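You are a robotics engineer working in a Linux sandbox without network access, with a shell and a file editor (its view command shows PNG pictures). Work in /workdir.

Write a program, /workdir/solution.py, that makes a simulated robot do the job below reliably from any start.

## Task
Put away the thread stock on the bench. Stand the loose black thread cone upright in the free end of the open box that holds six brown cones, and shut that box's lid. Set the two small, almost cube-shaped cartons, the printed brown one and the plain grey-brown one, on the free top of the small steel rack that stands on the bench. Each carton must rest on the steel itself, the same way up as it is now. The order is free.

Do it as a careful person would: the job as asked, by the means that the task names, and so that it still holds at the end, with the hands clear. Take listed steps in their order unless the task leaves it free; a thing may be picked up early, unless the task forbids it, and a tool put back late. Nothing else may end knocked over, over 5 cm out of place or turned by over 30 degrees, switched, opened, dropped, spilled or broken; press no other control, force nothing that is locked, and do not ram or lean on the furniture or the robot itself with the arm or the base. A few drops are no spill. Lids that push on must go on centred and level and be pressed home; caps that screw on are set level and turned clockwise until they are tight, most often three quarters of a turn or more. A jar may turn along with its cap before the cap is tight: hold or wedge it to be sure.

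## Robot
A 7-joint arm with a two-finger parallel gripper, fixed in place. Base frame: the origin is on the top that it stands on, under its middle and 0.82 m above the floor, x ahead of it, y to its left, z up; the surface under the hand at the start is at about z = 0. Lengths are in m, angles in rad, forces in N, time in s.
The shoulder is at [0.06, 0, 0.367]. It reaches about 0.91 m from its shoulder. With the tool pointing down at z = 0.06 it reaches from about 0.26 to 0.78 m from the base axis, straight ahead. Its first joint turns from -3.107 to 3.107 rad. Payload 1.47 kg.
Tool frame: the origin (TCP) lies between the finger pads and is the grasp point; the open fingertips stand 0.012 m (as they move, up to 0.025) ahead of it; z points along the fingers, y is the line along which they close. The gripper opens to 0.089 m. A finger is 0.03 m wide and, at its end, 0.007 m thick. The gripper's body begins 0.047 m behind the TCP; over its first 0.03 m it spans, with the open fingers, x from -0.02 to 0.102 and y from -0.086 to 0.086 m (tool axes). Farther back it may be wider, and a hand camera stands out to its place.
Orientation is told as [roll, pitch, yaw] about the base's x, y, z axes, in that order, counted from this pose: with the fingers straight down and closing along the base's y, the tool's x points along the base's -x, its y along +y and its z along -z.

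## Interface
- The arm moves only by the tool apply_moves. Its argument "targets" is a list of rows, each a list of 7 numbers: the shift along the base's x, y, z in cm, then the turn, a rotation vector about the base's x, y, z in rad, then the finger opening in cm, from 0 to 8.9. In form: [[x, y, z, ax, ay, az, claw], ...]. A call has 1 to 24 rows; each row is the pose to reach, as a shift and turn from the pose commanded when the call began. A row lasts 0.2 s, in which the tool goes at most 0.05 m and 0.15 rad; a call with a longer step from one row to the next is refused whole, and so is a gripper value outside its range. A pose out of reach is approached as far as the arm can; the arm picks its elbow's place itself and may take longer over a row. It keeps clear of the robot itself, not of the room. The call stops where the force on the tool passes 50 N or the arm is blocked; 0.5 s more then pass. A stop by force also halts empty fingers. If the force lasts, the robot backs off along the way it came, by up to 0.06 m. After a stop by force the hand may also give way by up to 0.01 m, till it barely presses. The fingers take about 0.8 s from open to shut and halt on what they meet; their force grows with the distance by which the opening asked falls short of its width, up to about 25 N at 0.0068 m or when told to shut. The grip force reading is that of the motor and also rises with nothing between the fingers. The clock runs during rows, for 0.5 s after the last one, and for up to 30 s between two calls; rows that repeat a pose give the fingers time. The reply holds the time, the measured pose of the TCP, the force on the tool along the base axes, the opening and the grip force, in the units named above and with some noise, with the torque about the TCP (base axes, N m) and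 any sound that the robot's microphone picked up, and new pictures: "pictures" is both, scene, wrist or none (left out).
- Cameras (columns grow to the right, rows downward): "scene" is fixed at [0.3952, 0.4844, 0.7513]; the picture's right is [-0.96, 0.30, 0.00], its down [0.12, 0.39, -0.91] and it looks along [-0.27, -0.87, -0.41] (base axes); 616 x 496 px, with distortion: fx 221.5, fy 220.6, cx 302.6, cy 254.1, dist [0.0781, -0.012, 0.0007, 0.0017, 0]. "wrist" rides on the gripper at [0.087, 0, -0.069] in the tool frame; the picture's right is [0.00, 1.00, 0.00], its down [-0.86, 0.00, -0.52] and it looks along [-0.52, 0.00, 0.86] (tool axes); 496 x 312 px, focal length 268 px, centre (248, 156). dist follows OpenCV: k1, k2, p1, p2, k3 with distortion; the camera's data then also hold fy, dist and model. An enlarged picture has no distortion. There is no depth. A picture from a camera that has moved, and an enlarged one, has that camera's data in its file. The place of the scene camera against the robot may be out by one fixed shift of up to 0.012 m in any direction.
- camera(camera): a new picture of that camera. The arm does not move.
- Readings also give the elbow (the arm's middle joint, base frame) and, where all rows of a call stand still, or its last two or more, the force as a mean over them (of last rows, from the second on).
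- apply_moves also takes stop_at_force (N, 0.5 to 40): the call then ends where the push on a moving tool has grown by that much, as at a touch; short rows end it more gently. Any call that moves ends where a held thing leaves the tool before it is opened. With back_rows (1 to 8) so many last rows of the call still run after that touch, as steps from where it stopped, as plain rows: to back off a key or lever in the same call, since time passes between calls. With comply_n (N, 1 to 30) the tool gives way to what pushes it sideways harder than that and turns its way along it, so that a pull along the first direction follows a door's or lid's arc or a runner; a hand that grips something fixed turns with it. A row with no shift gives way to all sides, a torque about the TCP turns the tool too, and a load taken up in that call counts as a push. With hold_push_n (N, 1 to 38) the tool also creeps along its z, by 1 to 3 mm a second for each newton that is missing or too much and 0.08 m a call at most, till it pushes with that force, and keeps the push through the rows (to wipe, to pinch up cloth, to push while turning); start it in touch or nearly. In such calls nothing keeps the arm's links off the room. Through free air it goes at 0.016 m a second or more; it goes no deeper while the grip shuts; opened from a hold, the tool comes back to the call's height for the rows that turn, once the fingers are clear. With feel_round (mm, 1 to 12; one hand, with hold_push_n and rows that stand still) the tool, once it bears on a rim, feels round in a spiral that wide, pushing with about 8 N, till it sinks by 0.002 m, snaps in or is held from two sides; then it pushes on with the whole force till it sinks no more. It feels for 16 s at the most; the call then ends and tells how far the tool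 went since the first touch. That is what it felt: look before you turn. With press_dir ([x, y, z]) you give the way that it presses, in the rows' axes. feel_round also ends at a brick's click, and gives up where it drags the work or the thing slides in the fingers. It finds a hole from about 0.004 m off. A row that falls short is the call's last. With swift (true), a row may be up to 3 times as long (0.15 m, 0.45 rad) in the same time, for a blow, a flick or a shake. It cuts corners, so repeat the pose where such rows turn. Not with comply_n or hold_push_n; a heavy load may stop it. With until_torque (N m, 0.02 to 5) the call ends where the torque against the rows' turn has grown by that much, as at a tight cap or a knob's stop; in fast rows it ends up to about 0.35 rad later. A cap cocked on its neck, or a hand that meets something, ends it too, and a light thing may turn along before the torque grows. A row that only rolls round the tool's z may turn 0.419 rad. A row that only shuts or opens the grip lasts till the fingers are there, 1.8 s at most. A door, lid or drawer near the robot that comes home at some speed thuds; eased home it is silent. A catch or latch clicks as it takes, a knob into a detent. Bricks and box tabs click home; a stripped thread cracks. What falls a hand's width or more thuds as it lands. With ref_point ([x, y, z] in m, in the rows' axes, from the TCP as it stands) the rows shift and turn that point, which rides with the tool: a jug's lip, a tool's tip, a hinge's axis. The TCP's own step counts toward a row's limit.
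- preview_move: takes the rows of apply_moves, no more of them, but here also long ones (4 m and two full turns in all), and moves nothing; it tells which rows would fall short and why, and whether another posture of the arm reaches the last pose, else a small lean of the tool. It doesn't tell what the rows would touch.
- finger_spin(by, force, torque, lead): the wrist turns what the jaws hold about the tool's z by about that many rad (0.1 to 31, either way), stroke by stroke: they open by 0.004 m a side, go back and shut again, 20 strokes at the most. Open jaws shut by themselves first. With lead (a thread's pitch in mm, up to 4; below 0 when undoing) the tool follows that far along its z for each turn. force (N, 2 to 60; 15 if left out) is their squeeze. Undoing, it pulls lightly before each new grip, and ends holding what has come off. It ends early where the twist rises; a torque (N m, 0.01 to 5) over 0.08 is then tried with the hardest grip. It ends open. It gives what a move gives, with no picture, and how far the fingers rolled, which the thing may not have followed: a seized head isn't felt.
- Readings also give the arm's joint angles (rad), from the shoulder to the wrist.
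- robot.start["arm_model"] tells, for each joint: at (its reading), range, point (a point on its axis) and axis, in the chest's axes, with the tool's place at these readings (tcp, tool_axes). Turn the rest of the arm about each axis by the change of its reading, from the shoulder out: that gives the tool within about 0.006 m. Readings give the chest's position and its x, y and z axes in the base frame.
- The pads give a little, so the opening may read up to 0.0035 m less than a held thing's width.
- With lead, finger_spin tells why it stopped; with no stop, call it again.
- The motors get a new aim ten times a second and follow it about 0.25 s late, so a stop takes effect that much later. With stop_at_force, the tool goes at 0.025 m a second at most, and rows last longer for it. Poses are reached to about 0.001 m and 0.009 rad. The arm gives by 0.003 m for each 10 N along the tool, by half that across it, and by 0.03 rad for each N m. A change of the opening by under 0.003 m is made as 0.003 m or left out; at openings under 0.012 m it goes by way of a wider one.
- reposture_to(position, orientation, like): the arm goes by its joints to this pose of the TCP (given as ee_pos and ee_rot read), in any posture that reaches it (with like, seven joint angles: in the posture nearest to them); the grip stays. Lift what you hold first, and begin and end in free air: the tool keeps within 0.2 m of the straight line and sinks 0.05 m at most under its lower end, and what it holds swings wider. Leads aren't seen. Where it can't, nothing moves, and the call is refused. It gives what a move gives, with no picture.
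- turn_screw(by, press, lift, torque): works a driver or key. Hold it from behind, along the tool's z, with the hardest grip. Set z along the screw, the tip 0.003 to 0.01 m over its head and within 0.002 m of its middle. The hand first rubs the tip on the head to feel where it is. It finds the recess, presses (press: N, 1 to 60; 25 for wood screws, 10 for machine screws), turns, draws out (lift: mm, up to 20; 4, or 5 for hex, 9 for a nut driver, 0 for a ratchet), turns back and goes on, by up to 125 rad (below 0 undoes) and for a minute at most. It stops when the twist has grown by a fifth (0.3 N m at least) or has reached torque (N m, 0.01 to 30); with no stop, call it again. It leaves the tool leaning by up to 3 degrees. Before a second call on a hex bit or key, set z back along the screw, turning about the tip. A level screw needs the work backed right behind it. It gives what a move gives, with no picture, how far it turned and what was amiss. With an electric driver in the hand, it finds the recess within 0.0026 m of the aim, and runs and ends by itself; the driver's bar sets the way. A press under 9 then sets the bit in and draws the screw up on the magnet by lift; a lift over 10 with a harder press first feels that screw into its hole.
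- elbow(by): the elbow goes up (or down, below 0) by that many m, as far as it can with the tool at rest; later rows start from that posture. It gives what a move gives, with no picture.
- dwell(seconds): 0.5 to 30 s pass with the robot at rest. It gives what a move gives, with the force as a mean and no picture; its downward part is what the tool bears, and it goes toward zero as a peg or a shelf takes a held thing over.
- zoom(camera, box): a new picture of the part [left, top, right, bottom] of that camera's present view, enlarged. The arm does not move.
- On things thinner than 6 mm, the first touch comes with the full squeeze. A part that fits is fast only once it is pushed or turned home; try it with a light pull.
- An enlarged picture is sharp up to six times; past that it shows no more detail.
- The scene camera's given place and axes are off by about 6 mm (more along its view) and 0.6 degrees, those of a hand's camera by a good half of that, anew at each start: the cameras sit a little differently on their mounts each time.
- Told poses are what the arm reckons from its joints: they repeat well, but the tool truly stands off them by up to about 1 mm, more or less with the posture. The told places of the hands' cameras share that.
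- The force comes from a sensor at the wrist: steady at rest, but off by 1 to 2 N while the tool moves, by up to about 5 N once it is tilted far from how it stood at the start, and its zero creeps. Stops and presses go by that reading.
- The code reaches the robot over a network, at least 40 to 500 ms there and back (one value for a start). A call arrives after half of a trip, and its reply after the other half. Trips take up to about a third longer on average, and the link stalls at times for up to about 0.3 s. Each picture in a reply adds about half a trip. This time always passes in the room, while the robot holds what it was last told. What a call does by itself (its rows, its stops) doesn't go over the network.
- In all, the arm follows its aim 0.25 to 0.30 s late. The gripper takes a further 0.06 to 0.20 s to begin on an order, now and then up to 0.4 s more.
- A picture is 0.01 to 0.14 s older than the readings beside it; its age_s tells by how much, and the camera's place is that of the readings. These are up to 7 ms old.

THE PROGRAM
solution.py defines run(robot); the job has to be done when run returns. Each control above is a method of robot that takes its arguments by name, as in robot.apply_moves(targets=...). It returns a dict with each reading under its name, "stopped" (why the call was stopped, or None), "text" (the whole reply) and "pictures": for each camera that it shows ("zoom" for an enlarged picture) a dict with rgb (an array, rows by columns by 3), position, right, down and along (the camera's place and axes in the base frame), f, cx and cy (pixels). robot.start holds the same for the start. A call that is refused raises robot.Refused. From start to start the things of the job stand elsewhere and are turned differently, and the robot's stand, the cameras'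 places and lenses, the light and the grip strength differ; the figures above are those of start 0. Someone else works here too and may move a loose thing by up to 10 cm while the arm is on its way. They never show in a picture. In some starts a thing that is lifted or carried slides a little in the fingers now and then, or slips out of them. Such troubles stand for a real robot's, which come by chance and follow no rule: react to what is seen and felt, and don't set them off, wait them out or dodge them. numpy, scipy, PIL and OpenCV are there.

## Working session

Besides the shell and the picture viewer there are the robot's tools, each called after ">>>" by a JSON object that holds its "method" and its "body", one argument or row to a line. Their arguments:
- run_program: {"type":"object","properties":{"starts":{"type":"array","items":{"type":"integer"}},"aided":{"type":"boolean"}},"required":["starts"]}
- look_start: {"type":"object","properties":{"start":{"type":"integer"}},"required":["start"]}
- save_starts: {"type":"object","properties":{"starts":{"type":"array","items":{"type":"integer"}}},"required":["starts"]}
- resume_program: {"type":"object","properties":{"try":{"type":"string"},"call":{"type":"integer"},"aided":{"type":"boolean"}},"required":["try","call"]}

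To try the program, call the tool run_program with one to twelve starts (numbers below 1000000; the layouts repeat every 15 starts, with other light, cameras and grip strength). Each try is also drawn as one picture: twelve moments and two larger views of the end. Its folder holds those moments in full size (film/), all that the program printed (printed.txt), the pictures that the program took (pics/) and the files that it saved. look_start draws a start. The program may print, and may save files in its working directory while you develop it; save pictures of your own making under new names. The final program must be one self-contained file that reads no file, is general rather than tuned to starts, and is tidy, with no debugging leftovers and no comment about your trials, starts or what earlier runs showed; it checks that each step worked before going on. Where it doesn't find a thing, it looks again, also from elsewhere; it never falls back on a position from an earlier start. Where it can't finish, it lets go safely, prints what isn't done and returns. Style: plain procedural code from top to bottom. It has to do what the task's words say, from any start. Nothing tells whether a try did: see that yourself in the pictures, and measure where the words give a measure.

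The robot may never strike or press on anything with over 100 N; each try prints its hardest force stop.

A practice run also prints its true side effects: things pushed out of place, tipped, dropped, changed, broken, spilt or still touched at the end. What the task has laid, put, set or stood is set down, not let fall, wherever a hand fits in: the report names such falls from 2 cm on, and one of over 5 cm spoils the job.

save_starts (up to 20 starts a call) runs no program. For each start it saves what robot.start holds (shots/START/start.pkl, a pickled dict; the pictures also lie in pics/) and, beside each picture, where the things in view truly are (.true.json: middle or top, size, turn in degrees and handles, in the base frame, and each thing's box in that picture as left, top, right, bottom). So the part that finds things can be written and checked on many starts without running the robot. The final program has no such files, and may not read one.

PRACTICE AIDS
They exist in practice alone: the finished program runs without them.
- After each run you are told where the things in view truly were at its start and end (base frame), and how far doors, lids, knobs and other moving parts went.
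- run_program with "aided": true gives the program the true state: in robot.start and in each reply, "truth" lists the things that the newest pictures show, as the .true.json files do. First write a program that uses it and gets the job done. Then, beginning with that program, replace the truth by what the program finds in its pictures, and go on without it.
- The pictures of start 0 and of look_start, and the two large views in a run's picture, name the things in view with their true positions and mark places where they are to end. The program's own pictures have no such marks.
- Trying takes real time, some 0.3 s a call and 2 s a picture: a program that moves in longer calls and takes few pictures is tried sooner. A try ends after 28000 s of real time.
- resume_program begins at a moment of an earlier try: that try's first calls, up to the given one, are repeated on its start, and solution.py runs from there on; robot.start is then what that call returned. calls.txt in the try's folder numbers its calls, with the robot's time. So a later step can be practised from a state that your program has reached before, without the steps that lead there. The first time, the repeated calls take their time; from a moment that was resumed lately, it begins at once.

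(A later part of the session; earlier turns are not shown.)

>>> {"method": "run_program", "body": {
  "starts": [0],
  "aided": true
}}

```text
start 0: the program ran to its end; ended at 11 s after 13 calls; force stops 0; side effects: none; picture: runs/003_start0/film.png
truly, at the start (base frame, m): thread cone middle [0.55, -0.12, 0.042], turned 90.0 degrees; rack box 4 top [0.48, -0.27, 0.003], turned 90.0 degrees; lid middle [0.48, -0.337, 0.154], turned to 105.0 degrees (shut 0.0, open 130.0); Sitarvik thread box middle [0.163, -0.221, 0.05], turned 41.0 degrees; bench rack shelf top [0.112, -0.49, 0.27], turned 90.0 degrees; grey thread box middle [0.04, -0.22, 0.043], turned 90.0 degrees
truly, at the end (base frame, m): thread cone middle [0.55, -0.12, 0.042], turned 90.0 degrees; lid middle [0.48, -0.337, 0.154], turned to 105.0 degrees (shut 0.0, open 130.0); Sitarvik thread box middle [0.163, -0.221, 0.05], turned 41.0 degrees; bench rack shelf top [0.112, -0.49, 0.27], turned 90.0 degrees; grey thread box middle [0.04, -0.22, 0.043], turned 90.0 degrees
truly, parts that move: lid turns from 0 (shut) to 130 (open) degrees: 105 at the start, 105 to 105 on the way, 105 at the end
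 -0.1482, 0.5645]
ee_rot: [0.0, -0.002, 1.572]
force: [0.2, 0.1, -0.2]
torque: [-0.04, 0.03, -0.02]
grip_width: 0.0887
grip_force: 0.0
joint angles: [-0.586, -0.271, 0.131, 1.627, 0.037, 1.785, 1.117]
elbow: [0.0401, 0.0212, 0.663]
joints allow a turn about the tool's z of: [2.094, -4.363]
chest position: [-0.0001, -0.0002, 0.367]
chest axes: [[1.0, 0.0, 0.0], [0.0, 1.0, 0.0], [0.0, 0.0, 1.0]]
{'stopped': None, 't': 5.6, 'ee_pos': [0.3959, -0.1482, 0.5645], 'ee_rot': [0.0, -0.002, 1.572], 'force': [0.2, 0.1, -0.2], 'torque': [-0.04, 0.03, -0.02], 'grip_width': 0.0887, 'grip_force': 0.0, 'joint angles': [-0.586, -0.271, 0.131, 1.627, 0.037, 1.785, 1.117], 'elbow': [0.0401, 0.0212, 0.663], "joints allow a turn about the tool's z of": [2.094, -4.363], 'chest position': [-0.0001, -0.0002, 0.367], 'chest axes': [[1.0, 0.0, 0.0], [0.0, 1.0, 0.0], [0.0, 0.0, 1.0]], 'truth': [{'name': 'thread cone', 'centre': [0.55, -0.12, 0.042], 'size': [0.045, 0.045, 0.083], 'yaw': 90.0, 'tilt': 0, 'foot_top_z': [0.0, 0.083]}, {'name': 'lid', 'centre': [0.48, -0.337, 0.154], 'handles': [[0.48, -0.35, 0.198]], 'moves': 'turns', 'axis': [1.0, 0.0, 0.0], 'pivot': [0.48, -0.323, 0.098], 'now': 105.0, 'shut_open': [0.0, 130.0]}, {'name': 'Sitarvik thread box', 'centre': [0.163, -0.221, 0.05], 'size': [0.075, 0.11, 0.1], 'yaw': 41.0, 'tilt': 0, 'foot_top_z': [0.0, 0.1]}, {'name': 'bench rack shelf', 'top': [0.112, -0.49, 0.27], 'size': [0.27, 0.194], 'yaw': 90.0}, {'name': 'grey thread box', 'centre': [0.04, -0.22, 0.043], 'size': [0.11, 0.08, 0.085], 'yaw': 90.0, 'tilt': 0, 'foot_top_z': [0.0, 0.085]}]}
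t: 8.0
ee_pos: [0.3959, -0.148, 0.5645]
ee_rot: [0.0, -0.002, 1.57]
force: [0.1, 0.1, -0.3]
mean force: [0.15, 0.16, -0.28]
torque: [-0.05, 0.02, -0.01]
grip_width: 0.0299
grip_force: 0.1
joint angles: [-0.588, -0.271, 0.133, 1.627, 0.037, 1.785, 1.121]
elbow: [0.04, 0.0221, 0.6631]
joints allow a turn about the tool's z of: [2.094, -4.363]
chest position: [-0.0001, -0.0002, 0.367]
chest axes: [[1.0, 0.0, 0.0], [0.0, 1.0, 0.0], [0.0, 0.0, 1.0]]
t: 9.9
ee_pos: [0.3959, -0.148, 0.5644]
ee_rot: [0.0, -0.002, 1.57]
force: [0.3, 0.2, -0.4]
mean force: [0.13, 0.19, -0.28]
torque: [-0.05, 0.04, -0.01]
grip_width: 0.0
grip_force: 19.6
joint angles: [-0.588, -0.271, 0.133, 1.627, 0.037, 1.784, 1.119]
elbow: [0.04, 0.0221, 0.6631]
joints allow a turn about the tool's z of: [2.094, -4.363]
chest position: [-0.0001, -0.0002, 0.367]
chest axes: [[1.0, 0.0, 0.0], [0.0, 1.0, 0.0], [0.0, 0.0, 1.0]]
```

```bash
cd /workdir; ls -R runs/003_start0 | head -60; head -c 4500 runs/003_start0/printed.txt; cat runs/003_start0/calls.txt
```

```text
runs/003_start0:
calls.txt
film
film.png
pics
printed.txt
solution.py

runs/003_start0/film:
00_0s.png
01_0s.png
02_0s.png
03_6s.png
04_6s.png
05_6s.png
06_6s.png
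07_6s.png
08_6s.png
09_11s.png
10_11s.png
11_11s.png

runs/003_start0/pics:
000_scene.json
000_scene.png
000_wrist.json
000_wrist.png
001_zoom.json
001_zoom.png
002_zoom.json
002_zoom.png
003_zoom.json
003_zoom.png
004_zoom.json
004_zoom.png
008_scene.json
008_scene.png
008_wrist.json
008_wrist.png
009_zoom.json
009_zoom.png
011_zoom.json
011_zoom.png
012_wrist.json
012_wrist.png
013_zoom.json
013_zoom.png
/workdir/runs/003_start0 2
['Refused', 'start']
{'position': array([ 0.3096, -0.147 ,  0.6335]), 'right': array([6.e-04, 1.e+00, 2.e-04]), 'down': array([ 8.558e-01, -6.000e-04,  5.172e-01]), 'along': array([ 5.172e-01, -1.000e-04, -8.558e-01]), 'f': 267.8, 'cx': 248.0, 'cy': 156.0, 'age_s': 0.032, 'rgb': (312, 496, 3)}
1.00 times; it has an f, cx and cy of its own ['stopped', 'text', '1.00 times; it has an f, cx and cy of its own', 'truth', 'pictures']
{'position': array([ 0.3095, -0.147 ,  0.6335]), 'right': array([7.e-04, 1.e+00, 4.e-04]), 'down': array([ 8.559e-01, -8.000e-04,  5.171e-01]), 'along': array([ 0.5171,  0.    , -0.8559]), 'f': 491.4, 'cx': 345.3, 'cy': 268.0, 'age_s': 0.021, 'rgb': (312, 496, 3)}
{'position': array([0.3952, 0.4844, 0.7513]), 'right': array([-0.9553,  0.2957,  0.    ]), 'down': array([ 0.1199,  0.3874, -0.9141]), 'along': array([-0.2703, -0.8732, -0.4055]), 'f': 1022.2, 'cx': 614.2, 'cy': 519.1, 'age_s': 0.033, 'rgb': (500, 616, 3)}
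{'position': array([0.3952, 0.4844, 0.7513]), 'right': array([-0.9553,  0.2957,  0.    ]), 'down': array([ 0.1199,  0.3874, -0.9141]), 'along': array([-0.2703, -0.8732, -0.4055]), 'f': 605.7, 'cx': 354.2, 'cy': 102.6, 'age_s': 0.032, 'rgb': (500, 616, 3)}
{'stopped': None, 'text': 'would fall short: row 1 (row 1: the arm is stretched; short by 0.319 m and 0.0 rad; no clear posture reaches the last pose from here)', 'would fall short': 'row 1 (row 1: the arm is stretched; short by 0.319 m and 0.0 rad; no clear posture reaches the last pose from here)', 'truth': [{'name': 'thread cone', 'centre': [0.55, -0.12, 0.042], 'size': [0.045, 0.045, 0.083], 'yaw': 90.0, 'tilt': 0, 'foot_top_z': [0.0, 0.083]}, {'name': 'rack box 4', 'top': [0.48, -0.27, 0.003], 'size': [0.098, 0.252], 'yaw': 90.0}, {'name': 'lid', 'centre': [0.48, -0.337, 0.154], 'handles': [[0.48, -0.35, 0.198]], 'moves': 'turns', 'axis': [1.0, 0.0, 0.0], 'pivot': [0.48, -0.323, 0.098], 'now': 105.0, 'shut_open': [0.0, 130.0]}, {'name': 'Sitarvik thread box', 'centre': [0.163, -0.221, 0.05], 'size': [0.075, 0.11, 0.1], 'yaw': 41.0, 'tilt': 0, 'foot_top_z': [0.0, 0.1]}, {'name': 'bench rack shelf', 'top': [0.112, -0.49, 0.27], 'size': [0.27, 0.194], 'yaw': 90.0}, {'name': 'grey thread box', 'centre': [0.04, -0.22, 0.043], 'size': [0.11, 0.08, 0.085], 'yaw': 90.0, 'tilt': 0, 'foot_top_z': [0.0, 0.085]}], 'pictures': {}}
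{'stopped': None, 'text': 'every row is in reach', 'every row is in reach': '', 'truth': [{'name': 'thread cone', 'centre': [0.55, -0.12, 0.042], 'size': [0.045, 0.045, 0.083], 'yaw': 90.0, 'tilt': 0, 'foot_top_z': [0.0, 0.083]}, {'name': 'rack box 4', 'top': [0.48, -0.27, 0.003], 'size': [0.098, 0.252], 'yaw': 90.0}, {'name': 'lid', 'centre': [0.48, -0.337, 0.154], 'handles': [[0.48, -0.35, 0.198]], 'moves': 'turns', 'axis': [1.0, 0.0, 0.0], 'pivot': [0.48, -0.323, 0.098], 'now': 105.0, 'shut_open': [0.0, 130.0]}, {'name': 'Sitarvik thread box', 'centre': [0.163, -0.221, 0.05], 'size': [0.075, 0.11, 0.1], 'yaw': 41.0, 'tilt': 0, 'foot_top_z': [0.0, 0.1]}, {'name': 'bench rack shelf', 'top': [0.112, -0.49, 0.27], 'size': [0.27, 0.194], 'yaw': 90.0}, {'name': 'grey thread box', 'centre': [0.04, -0.22, 0.043], 'size': [0.11, 0.08, 0.085], 'yaw': 90.0, 'tilt': 0, 'foot_top_z': [0.0, 0.085]}], 'pictures': {}}
{'stopped': None, 'text': 'every row is in reach', 'every row is in reach': '', 'truth': [{'name': 'thread cone', 'centre': [0.55, -0.12, 0.042], 'size': [0.045, 0.045, 0.083], 'yaw': 90.0, 'tilt': 0, 'foot_top_z': [0.0, 0.083]}, {'name': 'rack box 4', 'top': [0.48, -0.27, 0.003], 'size': [0.098, 0.252], 'yaw': 90.0}, {'name': 'lid', 'centre': [0.48, -0.337, 0.154], 'handles': [[0.48, -0.35, 0.198]], 'moves': 'turns', 'axis': [1.0, 0.0, 0.0], 'pivot': [0.48, -0.323, 0.098], 'now': 105.0, 'shut_open': [0.0, 130.0]}, {'name': 'Sitarvik thread box', 'centre': [0.163, -0.221, 0.05], 'size': [0.075, 0.11, 0.1], 'yaw': 41.0, 'tilt': 0, 'foot_top_z': [0.0, 0.1]}, {'name': 'bench rack shelf', 'top': [0.112, -0.49, 0.27], 'size': [0.27, 0.194], 'yaw': 90.0}, {'name': 'grey thread box', 'centre': [0.04, -0.22, 0.043], 'size': [0.11, 0.08, 0.085], 'yaw': 90.0, 'tilt': 0, 'foot_top_z':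 [0.0, 0.085]}], 'pictures': {}}
t: 5.6
ee_pos: [0.3959, -0.1482, 0.5645]
ee_rot: [0.0, -0.002, 1.572]
force: [0.2, 0.1, -0.2]
torque: [-0.04, 0.03, -0.02]
grip_width: 0.0887
grip_force: 0.0
joint angles: [-0.586, -0.271, 0.131, 1.627, 0.037, 1.785, 1.117]
elbow: [0.0401, 0.0212, 0.663]
joints allow a turn about the 1 0.2 s zoom
2 0.6 s zoom
3 1.0 s zoom
4 1.4 s zoom
5 1.8 s preview_move
6 2.0 s preview_move
7 2.4 s preview_move
8 5.6 s apply_moves
9 6.1 s zoom
10 8.0 s apply_moves
11 8.3 s zoom
12 9.9 s apply_moves
13 10.3 s zoom
```

```bash
cd /workdir; python3 -c "
import cv2,numpy as np
P='runs/003_start0/pics/'
a=[cv2.imread(P+f) for f in ['003_zoom.png','009_zoom.png','011_zoom.png','013_zoom.png','004_zoom.png']]
w=np.zeros_like(a[0]); w[:312,:496]=cv2.imread(P+'002_zoom.png')
cv2.imwrite('v/a.png',np.vstack([np.hstack(a[:3]),np.hstack(a[3:]+[w])]))
"
```

```text
(no output)
```

View /workdir/v/a.png

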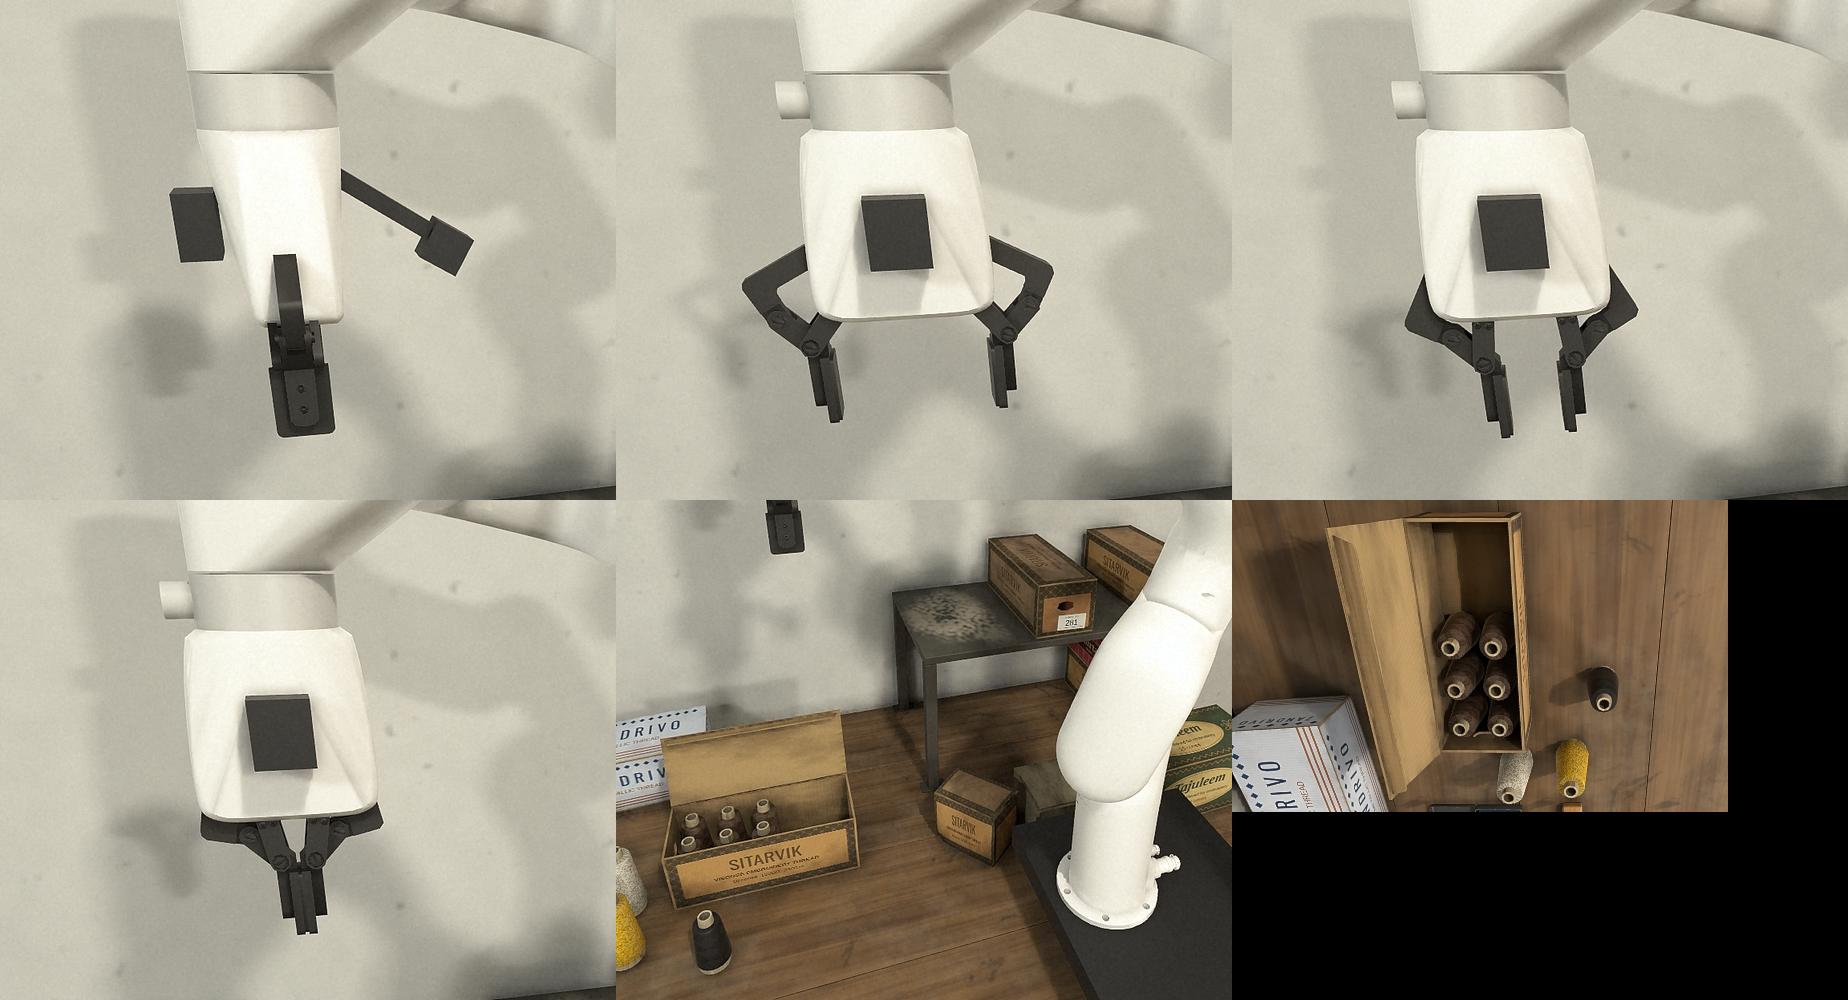

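```bash
cd /workdir; mkdir -p dev; cat > dev/hand.py <<'E'
import json,cv2,numpy as np
from scipy.spatial.transform import Rotation as Rot
P='runs/003_start0/pics/'
def back(name,yaw,plane,pts):
    c=json.load(open(P+name+'.json')); R=Rot.from_euler('z',yaw).as_matrix()@np.diag([-1,1,-1.]); p=np.array([0.396,-0.148,0.5645])
    o=R.T@(np.array(c['position'])-p)
    for lab,(u,v),off in pts:
        d=R.T@(np.array(c['right'])*(u-c['cx'])/c['f']+np.array(c['down'])*(v-c['cy'])/c['f']+np.array(c['along']))
        t=(off-o[plane])/d[plane]; print(name,lab,np.round(o+t*d,4))
back('003_zoom',0,1,[('block out top',(171,192),.018),('block out bot',(180,262),.018),('block in bot',(224,260),.018),('cam tip',(473,240),0.012),('cam low',(457,276),0.012),('cam in',(415,250),0.012),('stalk root',(342,180),0),('fing l',(277,435),.05),('fing r',(335,433),.05),('flange l',(190,72),0),('flange r',(335,72),0),('palm l',(256,320),.04),('palm r',(343,318),.04)])
back('009_zoom',1.571,0,[('tipL in',(843-616,420),0),('tipL out',(828-616,420),-.015),('back L',(812-616,402),0),('joint L',(803-616,352),0),('kn L',(743-616,288),0),('kn R',(1054-616,272),0),('palm L',(818-616,318),-.01),('palm R',(990-616,312),-.01),('plug',(776-616,98),0),('blk',(862-616,196),-.055),('blk',(933-616,268),-.055),('tipR',(1000-616,407),0)])
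back('011_zoom',1.571,0,[('tipL',(1506-1232,437),0),('back L',(1485-1232,420),0),('joint L',(1471-1232,367),0),('kn L',(1405-1232,325),0),('kn R',(1638-1232,314),0),('tipR',(1570-1232,431),0)])
E
python3 dev/hand.py
```

```text
003_zoom block out top [-0.0568  0.018  -0.1251]
003_zoom block out bot [-0.0582  0.018  -0.0884]
003_zoom block in bot [-0.0354  0.018  -0.0883]
003_zoom cam tip [ 0.1049  0.012  -0.092 ]
003_zoom cam low [ 0.094   0.012  -0.0713]
003_zoom cam in [ 0.0703  0.012  -0.0878]
003_zoom stalk root [ 0.0334  0.     -0.1269]
003_zoom fing l [-0.0195  0.05    0.0051]
003_zoom fing r [0.0123 0.05   0.0071]
003_zoom flange l [-0.0392  0.     -0.1837]
003_zoom flange r [ 0.0356  0.     -0.1836]
003_zoom palm l [-0.0223  0.04   -0.0587]
003_zoom palm r [ 0.0241  0.04   -0.0567]
009_zoom tipL in [ 0.     -0.0486  0.0091]
009_zoom tipL out [-0.015  -0.0557  0.0037]
009_zoom back L [ 0.     -0.0642 -0.0036]
009_zoom joint L [ 0.     -0.0644 -0.034 ]
009_zoom kn L [ 0.     -0.0898 -0.0727]
009_zoom kn R [ 0.      0.0844 -0.0721]
009_zoom palm L [-0.01   -0.0524 -0.0554]
009_zoom palm R [-0.01    0.0435 -0.0525]
009_zoom plug [ 0.     -0.0561 -0.1711]
009_zoom blk [-0.055  -0.018  -0.1257]
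009_zoom blk [-0.055   0.0128 -0.0877]
009_zoom tipR [0.     0.0448 0.0097]
011_zoom tipL [ 0.     -0.0232  0.0226]
011_zoom back L [ 0.     -0.0339  0.0106]
011_zoom joint L [ 0.     -0.0372 -0.0228]
011_zoom kn L [ 0.     -0.0694 -0.0503]
011_zoom kn R [ 0.      0.0632 -0.0479]
011_zoom tipR [0.     0.0152 0.0226]
```

```bash
cd /workdir; cat > dev/motion.py <<'E'
import numpy as np
import cv2
from scipy.spatial.transform import Rotation

SHOULDER = np.array([0.06, 0.0])
FLIP = np.diag([1.0, -1.0, -1.0])
UP = np.array([0.0, 0.0, 1.0])
OPEN = 0.089
state = {}


def wrap(angle):
    return (angle + np.pi) % (2 * np.pi) - np.pi


def turn(vector):
    return Rotation.from_rotvec(vector).as_matrix()


def flat(angle):
    return np.array([np.cos(angle), np.sin(angle), 0.0])


def bearing(point):
    return np.arctan2(point[1] - SHOULDER[1], point[0] - SHOULDER[0])


def radius(point):
    return np.hypot(point[0] - SHOULDER[0], point[1] - SHOULDER[1])


def hand_axes(heading, lean=0.0):
    return turn(UP * heading) @ turn([0.0, lean, 0.0]) @ FLIP


def note(reply):
    if "ee_pos" in reply:
        state["reading"] = reply
        state["pos"] = np.array(reply["ee_pos"], float)
        state["axes"] = Rotation.from_euler("xyz", reply["ee_rot"]).as_matrix() @ np.diag([-1.0, 1.0, -1.0])
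    if "truth" in reply:
        for t in reply["truth"]:
            state.setdefault("truth", {})[t["name"]] = t
    return reply


def polar(pos, axes, roll_near=0.0):
    b = bearing(pos)
    local = turn(-UP * b) @ axes @ FLIP
    side = np.cross(UP, local[:, 2])
    tilt = side * np.arctan2(np.linalg.norm(side), local[2, 2]) / max(np.linalg.norm(side), 1e-9)
    rest = turn(-tilt) @ local
    roll = roll_near + wrap(np.arctan2(rest[1, 0], rest[0, 0]) - roll_near)
    return np.array([radius(pos), b, pos[2], tilt[0], tilt[1], roll])


def unpolar(q):
    pos = np.append(SHOULDER, q[2]) + q[0] * flat(q[1])
    return pos, turn(UP * q[1]) @ turn([q[3], q[4], 0.0]) @ turn(UP * q[5]) @ FLIP


def arc(pos, axes, n=40):
    a = polar(state["pos"], state["axes"], -state["reading"]["joint angles"][6])
    b = polar(pos, axes)
    return [unpolar(a + (b - a) * s) for s in np.linspace(0, 1, n + 1)[1:]]


def pace(path, speed, spin=0.6):
    pts = np.array([state["pos"]] + [p for p, _ in path])
    rots = Rotation.from_matrix([state["axes"]] + [a for _, a in path])
    cost = np.maximum(np.linalg.norm(np.diff(pts, axis=0), axis=1) / speed, (rots[1:] * rots[:-1].inv()).magnitude() / spin) + 1e-6
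    t = np.concatenate([[0], np.cumsum(cost)])
    n = int(np.ceil(t[-1] / 0.2)) + 2
    w = np.ones(n); w[0] = w[-1] = 0.35
    s = np.minimum(np.cumsum(w) / w.sum() * t[-1], t[-1])
    from scipy.spatial.transform import Slerp
    R = Slerp(t, rots)(s).as_matrix()
    P = np.stack([np.interp(s, t, pts[:, k]) for k in range(3)], 1)
    return list(zip(P, R))


def as_rows(poses, grip):
    return [[*((p - state["pos"]) * 100), *Rotation.from_matrix(a @ state["axes"].T).as_rotvec(), grip * 100] for p, a in poses]


def follow(robot, path, speed=0.2, picture=None, **kw):
    poses = pace(path, speed)
    for i in range(0, len(poses), 18):
        rows = [[float(v) for v in r] for r in as_rows(poses[i:i + 18], state["grip"])]
        extra = dict(kw)
        if picture and i + 18 >= len(poses):
            extra["pictures"] = picture
            rows += rows[-1:]
        r = note(robot.apply_moves(targets=rows, **extra))
        if r["stopped"]:
            print("  stopped:", r["stopped"], r["force"], r["ee_pos"])
            break
    return r


def set_grip(robot, width, **kw):
    state["grip"] = width
    return note(robot.apply_moves(targets=[[0, 0, 0, 0, 0, 0, width * 100]] * 2, **kw))
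E
cat > dev/t1.py <<'E'

def run(robot):
    note(robot.start); state["grip"] = OPEN
    b0 = bearing(state["pos"])
    lo, hi = max(b0 - 1.3, -2.1), min(b0 + 1.3, 1.75)
    n = int(np.ceil((hi - lo) / 0.3)) + 1
    for r_, z, roll, bs in ((0.33, 0.56, 1.57, np.linspace(hi, lo, n)), (0.45, 0.52, -1.57, np.linspace(lo, hi, n))):
        for b in bs:
            pos = np.append(SHOULDER, z) + r_ * flat(b)
            r = follow(robot, arc(pos, hand_axes(b + roll, -0.3)), picture="wrist")
            print(np.round(pos - state["pos"], 4), r["joint angles"], r["stopped"])
E
cat dev/motion.py dev/t1.py > solution.py
```

```text
(no output)
```

>>> {"method": "run_program", "body": {
  "starts": [0,3,7],
  "aided": true
}}

```text
start 0: the program ran to its end; ended at 60 s after 23 calls; force stops 0; side effects: none; picture: runs/004_start0/film.png
truly, at the start (base frame, m): thread cone middle [0.55, -0.12, 0.042], turned 90.0 degrees; rack box 4 top [0.48, -0.27, 0.003], turned 90.0 degrees; lid middle [0.48, -0.337, 0.154], turned to 105.0 degrees (shut 0.0, open 130.0); Sitarvik thread box middle [0.163, -0.221, 0.05], turned 41.0 degrees; bench rack shelf top [0.112, -0.49, 0.27], turned 90.0 degrees; grey thread box middle [0.04, -0.22, 0.043], turned 90.0 degrees
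truly, at the end (base frame, m): thread cone middle [0.55, -0.12, 0.042], turned 90.0 degrees; lid middle [0.48, -0.337, 0.154], turned to 105.0 degrees (shut 0.0, open 130.0); Sitarvik thread box middle [0.163, -0.221, 0.05], turned 41.0 degrees; bench rack shelf top [0.112, -0.49, 0.27], turned 90.0 degrees
truly, parts that move: lid turns from 0 (shut) to 130 (open) degrees: 105 at the start, 105 to 105 on the way, 105 at the end; lid turns from 0 (shut) to 130 (open) degrees: 105 at the start, 105 to 105 on the way, 105 at the end; lid turns from 0 (shut) to 130 (open) degrees: -0 at the start, -0 to -0 on the way, -0 at the end; lid turns from 0 (shut) to 130 (open) degrees: -0 at the start, -0 to -0 on the way, -0 at the end
[-0.0007  0.0001 -0.0001] [0.394, -0.384, 0.178, 1.751, 0.365, 1.852, -1.805] None
[0.0007 0.0002 0.0001] [0.288, -0.382, 0.052, 1.759, 0.318, 1.827, -1.759] None
[-0.0007  0.0001  0.0001] [0.182, -0.379, -0.077, 1.761, 0.274, 1.81, -1.71] None
[-0.0001  0.0001  0.0001] [0.035, -0.386, -0.176, 1.763, 0.241, 1.799, -1.669] None
[ 0.0002 -0.0003  0.0002] [-0.073, -0.407, -0.298, 1.77, 0.188, 1.782, -1.606] None
[-0.0002 -0.     -0.0005] [-0.18, -0.431, -0.415, 1.768, 0.131, 1.773, -1.548] None
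[ 0.0001 -0.0003  0.0003] [-0.295, -0.476, -0.518, 1.775, 0.066, 1.761, -1.475] None
[-0.      0.0003 -0.0006] [-0.436, -0.513, -0.606, 1.768, 0.019, 1.763, -1.415] None
[ 0.0001 -0.0001  0.    ] [-0.564, -0.583, -0.677, 1.775, -0.063, 1.759, -1.33] None
[ 0.0003 -0.0002  0.0001] [-0.703, -0.654, -0.731, 1.772, -0.145, 1.773, -1.237] None
[-0.0001 -0.     -0.0006] [-1.105, -0.038, -0.428, 1.546, -0.318, 1.681, 1.719] None
[-0.0003 -0.0001  0.0002] [-0.955, -0.033, -0.297, 1.545, -0.305, 1.681, 1.721] None
[0.0003 0.0004 0.0004] [-0.803, -0.031, -0.164, 1.543, -0.302, 1.679, 1.716] None
[-0.0001 -0.      0.    ] [-0.651, -0.038, -0.028, 1.552, -0.298, 1.669, 1.71] None
[-0.0002  0.     -0.0004] [-0.503, -0.031, 0.108, 1.541, -0.297, 1.681, 1.712] None
[ 0.0005 -0.0007  0.    ] [-0.351, -0.037, 0.244, 1.55, -0.293, 1.674, 1.709] None
[ 0.0003  0.0003 -0.0001] [-0.204, -0.038, 0.377, 1.548, -0.283, 1.67, 1.7] None
[0.0002 0.0002 0.0001] [-0.058, -0.045, 0.508, 1.555, -0.271, 1.662, 1.695] None
[0.0002 0.0002 0.0001] [0.093, -0.045, 0.648, 1.552, -0.272, 1.665, 1.686] None
[-0.0002  0.0002  0.0005] [0.239, -0.044, 0.787, 1.546, -0.271, 1.67, 1.689] None

start 3: the program ran to its end; ended at 38 s after 17 calls; force stops 0; side effects: none; picture: runs/004_start3/film.png
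truly, at the start (base frame, m): thread cone middle [0.12, 0.75, 0.042], turned 180.0 degrees; rack box 4 top [0.27, 0.68, 0.003], turned 180.0 degrees; lid middle [0.337, 0.68, 0.154], turned to 105.0 degrees (shut 0.0, open 130.0); Sitarvik thread box middle [0.22, 0.41, 0.05], turned 180.0 degrees; bench rack shelf top [0.49, 0.312, 0.27], turned 180.0 degrees; grey thread box middle [0.205, 0.272, 0.043], turned 149.0 degrees; thread cone middle [0.39, 0.136, 0.318], turned -53.0 degrees; lid middle [0.49, 0.153, 0.366], turned to -0.0 degrees (shut 0.0, open 130.0); Sitarvik box of orange thread middle [0.49, 0.159, 0.318], turned -90.0 degrees
truly, at the end (base frame, m): thread cone middle [0.12, 0.75, 0.042], turned 180.0 degrees; rack box 4 top [0.27, 0.68, 0.003], turned 180.0 degrees; lid middle [0.337, 0.68, 0.154], turned to 105.0 degrees (shut 0.0, open 130.0); Sitarvik thread box middle [0.22, 0.41, 0.05], turned 180.0 degrees; bench rack shelf top [0.49, 0.312, 0.27], turned 180.0 degrees; grey thread box middle [0.205, 0.272, 0.043], turned 149.0 degrees
truly, parts that move: lid turns from 0 (shut) to 130 (open) degrees: 105 at the start, 105 to 105 on the way, 105 at the end; lid turns from 0 (shut) to 130 (open) degrees: -0 at the start, -0 to -0 on the way, -0 at the end; lid turns from 0 (shut) to 130 (open) degrees: 105 at the start, 105 to 105 on the way, 105 at the end; lid turns from 0 (shut) to 130 (open) degrees: -0 at the start, -0 to -0 on the way, -0 at the end; lid turns from 0 (shut) to 130 (open) degrees: -0 at the start, -0 to -0 on the way, -0 at the end
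[0.0005 0.     0.0001] [1.049, -0.407, 0.319, 1.749, 0.422, 1.88, -1.876] None
[-0.0008 -0.0001  0.0002] [0.939, -0.389, 0.204, 1.752, 0.37, 1.854, -1.822] None
[ 0.0001 -0.0001 -0.0006] [0.827, -0.372, 0.084, 1.747, 0.332, 1.843, -1.768] None
[-0.0001  0.0004  0.0004] [0.714, -0.384, -0.038, 1.766, 0.291, 1.812, -1.726] None
[ 0.0001 -0.0004 -0.0006] [0.602, -0.384, -0.157, 1.761, 0.244, 1.803, -1.674] None
[0.0002 0.0001 0.0008] [0.485, -0.405, -0.274, 1.773, 0.197, 1.78, -1.62] None
[ 0.0007  0.0001 -0.0002] [0.372, -0.426, -0.382, 1.77, 0.141, 1.777, -1.564] None
[-0.0008  0.0003 -0.0003] [0.257, -0.452, -0.496, 1.765, 0.096, 1.77, -1.508] None
[ 0.0005 -0.0004  0.0006] [-0.058, -0.037, -0.021, 1.55, -0.295, 1.674, 1.712] None
[ 0.0003  0.0003 -0.0001] [0.082, -0.033, 0.124, 1.545, -0.298, 1.679, 1.714] None
[-0.0001 -0.0004  0.0001] [0.218, -0.037, 0.264, 1.548, -0.286, 1.67, 1.7] None
[-0.      0.0003  0.    ] [0.356, -0.038, 0.407, 1.55, -0.283, 1.67, 1.702] None
[-0.0002 -0.0005  0.    ] [0.494, -0.04, 0.552, 1.548, -0.279, 1.669, 1.693] None
[-0.0001  0.0004  0.0004] [0.625, -0.054, 0.689, 1.559, -0.262, 1.656, 1.686] None
[ 0.0008  0.0001 -0.0004] [0.763, -0.051, 0.84, 1.546, -0.264, 1.667, 1.679] None
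[-0.0009 -0.0002  0.0001] [1.086, -0.047, 0.799, 1.545, -0.265, 1.669, 1.686] None

start 7: the program ran to its end; ended at 46 s after 21 calls; force stops 0; side effects: none; picture: runs/004_start7/film.png
truly, at the start (base frame, m): thread cone middle [0.12, 0.25, 0.042], turned 180.0 degrees; lid middle [0.337, 0.18, 0.154], turned to 105.0 degrees (shut 0.0, open 130.0); Sitarvik thread box middle [0.224, -0.097, 0.05], turned 74.0 degrees; bench rack shelf top [0.49, -0.188, 0.27], turned 180.0 degrees; grey thread box middle [0.21, -0.24, 0.043], turned 171.0 degrees
truly, at the end (base frame, m): thread cone middle [0.12, 0.25, 0.042], turned 180.0 degrees; rack box 4 top [0.27, 0.18, 0.003], turned 180.0 degrees; lid middle [0.337, 0.18, 0.154], turned to 105.0 degrees (shut 0.0, open 130.0); Sitarvik thread box middle [0.224, -0.097, 0.05], turned 74.0 degrees; bench rack shelf top [0.49, -0.188, 0.27], turned 180.0 degrees; grey thread box middle [0.21, -0.24, 0.043], turned 171.0 degrees
truly, parts that move: lid turns from 0 (shut) to 130 (open) degrees: 105 at the start, 105 to 105 on the way, 105 at the end; lid turns from 0 (shut) to 130 (open) degrees: 105 at the start, 105 to 105 on the way, 105 at the end; lid turns from 0 (shut) to 130 (open) degrees: -0 at the start, -0 to -0 on the way, -0 at the end; lid turns from 0 (shut) to 130 (open) degrees: -0 at the start, -0 to -0 on the way, -0 at the end; lid turns from 0 (shut) to 130 (open) degrees: -0 at the start, -0 to -0 on the way, -0 at the end; lid turns from 0 (shut) to 130 (open) degrees: -0 at the start, -0 to -0 on the way, -0 at the end
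[-0.     -0.0008  0.0002] [1.557, -0.387, -0.206, 1.763, 0.223, 1.794, -1.649] None
[-0.0005  0.0006 -0.0001] [1.424, -0.414, -0.316, 1.773, 0.183, 1.777, -1.607] None
[-0.0001  0.0002 -0.0004] [1.321, -0.44, -0.433, 1.77, 0.12, 1.772, -1.534] None
[0.0007 0.0002 0.0002] [1.189, -0.475, -0.527, 1.773, 0.068, 1.765, -1.471] None
[-0.0004  0.      0.0001] [1.082, -0.531, -0.627, 1.772, -0.005, 1.759, -1.398] None
[ 0.0006 -0.0004 -0.0001] [0.93, -0.588, -0.682, 1.772, -0.075, 1.765, -1.316] None
[-0.0004  0.0003  0.    ] [0.792, -0.661, -0.744, 1.768, -0.148, 1.775, -1.229] None
[-0.0002 -0.0002 -0.0002] [0.632, -0.742, -0.768, 1.766, -0.234, 1.794, -1.136] None
[ 0.0002 -0.0009  0.0002] [0.449, -0.812, -0.778, 1.761, -0.305, 1.824, -1.056] None
[ 0.0003  0.0009 -0.0002] [0.276, -0.899, -0.782, 1.751, -0.386, 1.859, -0.969] None
[-0.0005 -0.0013  0.0008] [-0.251, -0.052, -0.658, 1.555, -0.332, 1.679, 1.738] None
[-0.0004  0.0009 -0.0004] [-0.126, -0.033, -0.513, 1.538, -0.314, 1.684, 1.723] None
[ 0.0005 -0.0003 -0.0004] [0.009, -0.037, -0.36, 1.545, -0.311, 1.682, 1.724] None
[ 0.0002 -0.0001  0.0004] [0.141, -0.038, -0.208, 1.552, -0.305, 1.672, 1.717] None
[-0.      0.0002  0.0002] [0.271, -0.04, -0.058, 1.553, -0.293, 1.669, 1.709] None
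[-0.0002 -0.0003 -0.0003] [0.407, -0.031, 0.096, 1.543, -0.297, 1.677, 1.705] None
[ 0.0004 -0.0001  0.    ] [0.539, -0.037, 0.246, 1.55, -0.29, 1.67, 1.71] None
[-0.0005  0.0007  0.0001] [0.674, -0.031, 0.396, 1.541, -0.286, 1.679, 1.696] None
[ 0.0004  0.0001 -0.0006] [0.808, -0.038, 0.546, 1.545, -0.278, 1.672, 1.696] None
[ 0.     -0.0004  0.0004] [0.937, -0.044, 0.696, 1.548, -0.269, 1.667, 1.693] None
```

```bash
cd /workdir; cat > dev/mont.py <<'E'
import sys,glob,cv2,numpy as np,os
def mont(files,out,cols=4,scale=1.0):
    ims=[]
    for f in files:
        a=cv2.imread(f); 
        if scale!=1: a=cv2.resize(a,None,fx=scale,fy=scale,interpolation=cv2.INTER_AREA if scale<1 else cv2.INTER_CUBIC)
        cv2.putText(a,os.path.basename(f)[:-4],(5,18),0,0.55,(0,255,255),1); ims.append(a)
    h=max(i.shape[0] for i in ims); w=max(i.shape[1] for i in ims)
    rows=-(-len(ims)//cols); M=np.zeros((rows*h,cols*w,3),np.uint8)
    for k,a in enumerate(ims): M[k//cols*h:k//cols*h+a.shape[0],k%cols*w:k%cols*w+a.shape[1]]=a
    cv2.imwrite(out,M)
if __name__=='__main__':
    cols=int(sys.argv[1]); sc=float(sys.argv[2]); mont(sys.argv[3:],'v/m.png',cols,sc)
E
python3 dev/mont.py 4 1 $(ls runs/004_start0/pics/*wrist.png | tail -20)
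```

```text
(no output)
```

View /workdir/v/m.png

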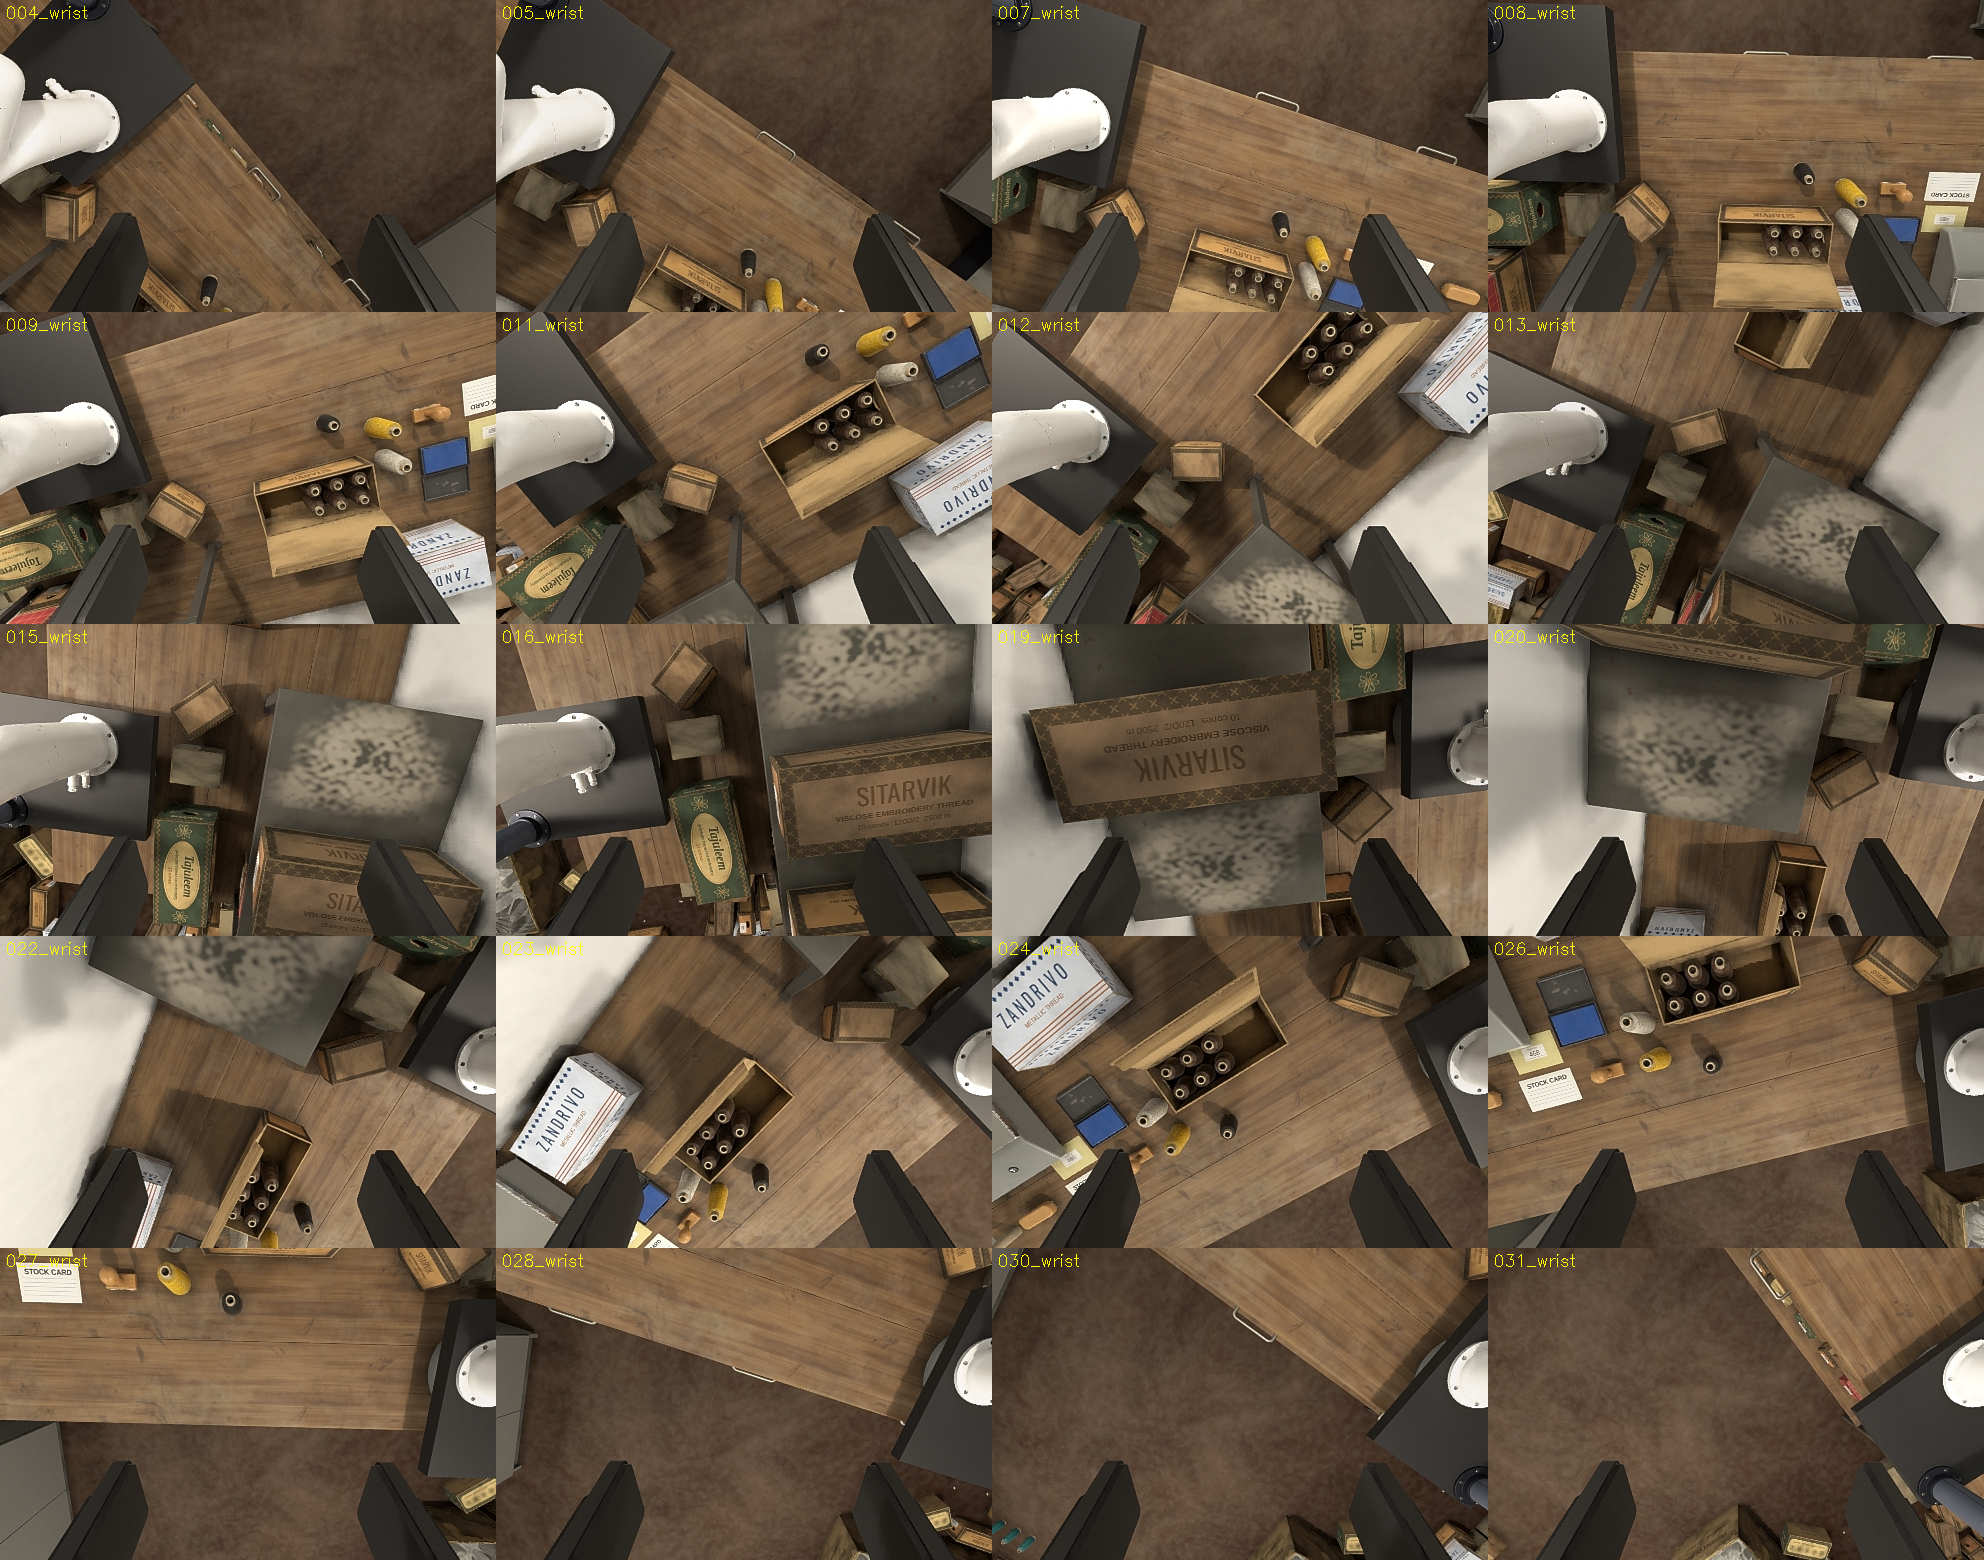

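```bash
cd /workdir; cat > dev/t2.py <<'E'

def T(name):
    return state["T"][name]

def upd(r):
    for t in r.get("truth", []):
        z = (t.get("centre") or t.get("top"))[2]
        if t["name"] == "thread cone" and z > 0.3 and not state.get("held"): continue
        if t["name"] == "lid" and t["pivot"][2] > 0.12: continue
        state.setdefault("T", {})[t["name"]] = t

def line(robot, pos, axes=None, **kw):
    return follow(robot, [(np.array(pos, float), state["axes"] if axes is None else axes)], **kw)

def show(tag, r):
    upd(r)
    print(tag, r["ee_pos"], r["ee_rot"], "F", r["force"], r.get("mean force"), "w", r["grip_width"], r["grip_force"], r["joint angles"], r["stopped"], {k: v for k, v in r.items() if "sound" in k or "hear" in k})

def run(robot):
    note(robot.start); state["grip"] = OPEN; upd(robot.start)
    c = np.array(T("thread cone")["centre"]); lid = T("lid")
    ax = np.array(lid["axis"]); front = np.cross(UP, ax); piv = np.array(lid["pivot"])
    state["grip"] = 0.07
    A = hand_axes(np.arctan2(front[1], front[0]), 0.2)
    g = np.array([c[0], c[1], 0.068])
    show("hover", follow(robot, arc(g + UP * 0.15, A), picture="wrist"))
    show("hover", line(robot, g + UP * 0.06, picture="wrist"))
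    show("down", line(robot, g, speed=0.08, picture="wrist"))
    show("grip", set_grip(robot, 0.02, pictures="wrist"))
    show("up", line(robot, g + UP * 0.13, speed=0.1, picture="wrist"))
    print(T("thread cone"))
    s = piv + front * (0.053 + 0.01) - ax * 0.075; s[2] = 0.068 + 0.13
    show("over", line(robot, s, speed=0.15, picture="wrist"))
    s[2] = 0.09
    show("in", line(robot, s, speed=0.08, picture="wrist"))
    s[2] = 0.06
    r = line(robot, s, speed=0.02, stop_at_force=3, picture="wrist"); show("set", r); print(r["text"])
    robot.zoom(camera="scene", box=[170, 250, 300, 380])
    show("open", set_grip(robot, 0.055, pictures="wrist"))
    s[2] = 0.26
    show("out", line(robot, s, speed=0.1, picture="wrist"))
    print(T("thread cone"))
    set_grip(robot, 0.0)
    A = hand_axes(np.arctan2(front[1], front[0]), 0.0)
    def at(deg, rad=0.085, off=0.008):
        a = np.radians(deg)
        return piv + (front * np.cos(a) + UP * np.sin(a)) * rad + (-front * np.sin(a) + UP * np.cos(a)) * off + UP * 0.025
    p = at(105) - front * 0.035
    show("behind", line(robot, [p[0], p[1], 0.26], A, picture="wrist"))
    show("behind", line(robot, p, A, speed=0.08, picture="both"))
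    for d in range(105, -1, -7):
        r = line(robot, at(d, off=0.008) - front * 0.012 * np.sin(np.radians(d)), A, speed=0.05, picture="wrist"); show(f"lid {d}", r); print("   ", T("lid")["now"], r["text"].split("\n")[-1])
    r = line(robot, state["pos"] - UP * 0.02, A, speed=0.02, stop_at_force=15, picture="wrist"); show("press", r); print(r["text"], T("lid"))
    robot.zoom(camera="scene", box=[170, 250, 300, 380])
    show("up", line(robot, state["pos"] + UP * 0.15, A, picture="wrist")); print(T("lid"))
    rack = np.array(T("bench rack shelf")["top"])
    for name, w, h, off, dy in (("Sitarvik thread box", 0.075, 0.1, 90, -0.035), ("grey thread box", 0.08, 0.085, 0, 0.08)):
        t = T(name); c = np.array(t["centre"]); hd = np.radians(t["yaw"] + off)
        if abs(wrap(hd - bearing(c))) > np.pi / 2: hd += np.pi
        A = hand_axes(hd); g = np.array([c[0], c[1], h - 0.025])
        state["grip"] = OPEN
        line(robot, [*state["pos"][:2], 0.45])
        show("hi", follow(robot, arc(np.array([c[0], c[1], 0.45]), A), picture="wrist"))
        show("hover", line(robot, g + UP * 0.15, picture="wrist"))
        show("hover", line(robot, g + UP * 0.06, picture="wrist"))
        show("down", line(robot, g, speed=0.05, stop_at_force=6, picture="wrist"))
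        show("grip", set_grip(robot, w - 0.004, pictures="wrist"))
        show("up", line(robot, g + UP * 0.31, speed=0.1, picture="wrist")); print(T(name))
        s = rack + front * dy + UP * (h - 0.025)
        A = hand_axes(np.arctan2(ax[1], ax[0]))
        show("over", follow(robot, arc(s + UP * 0.04, A), speed=0.12, picture="wrist"))
        r = line(robot, s - UP * 0.01, speed=0.02, stop_at_force=3, picture="wrist"); show("set", r)
        show("open", set_grip(robot, OPEN, pictures="wrist"))
        show("out", line(robot, s + UP * 0.12, speed=0.1, picture="wrist")); print(T(name))
E
cat dev/motion.py dev/t2.py > solution.py
```

```text
(no output)
```

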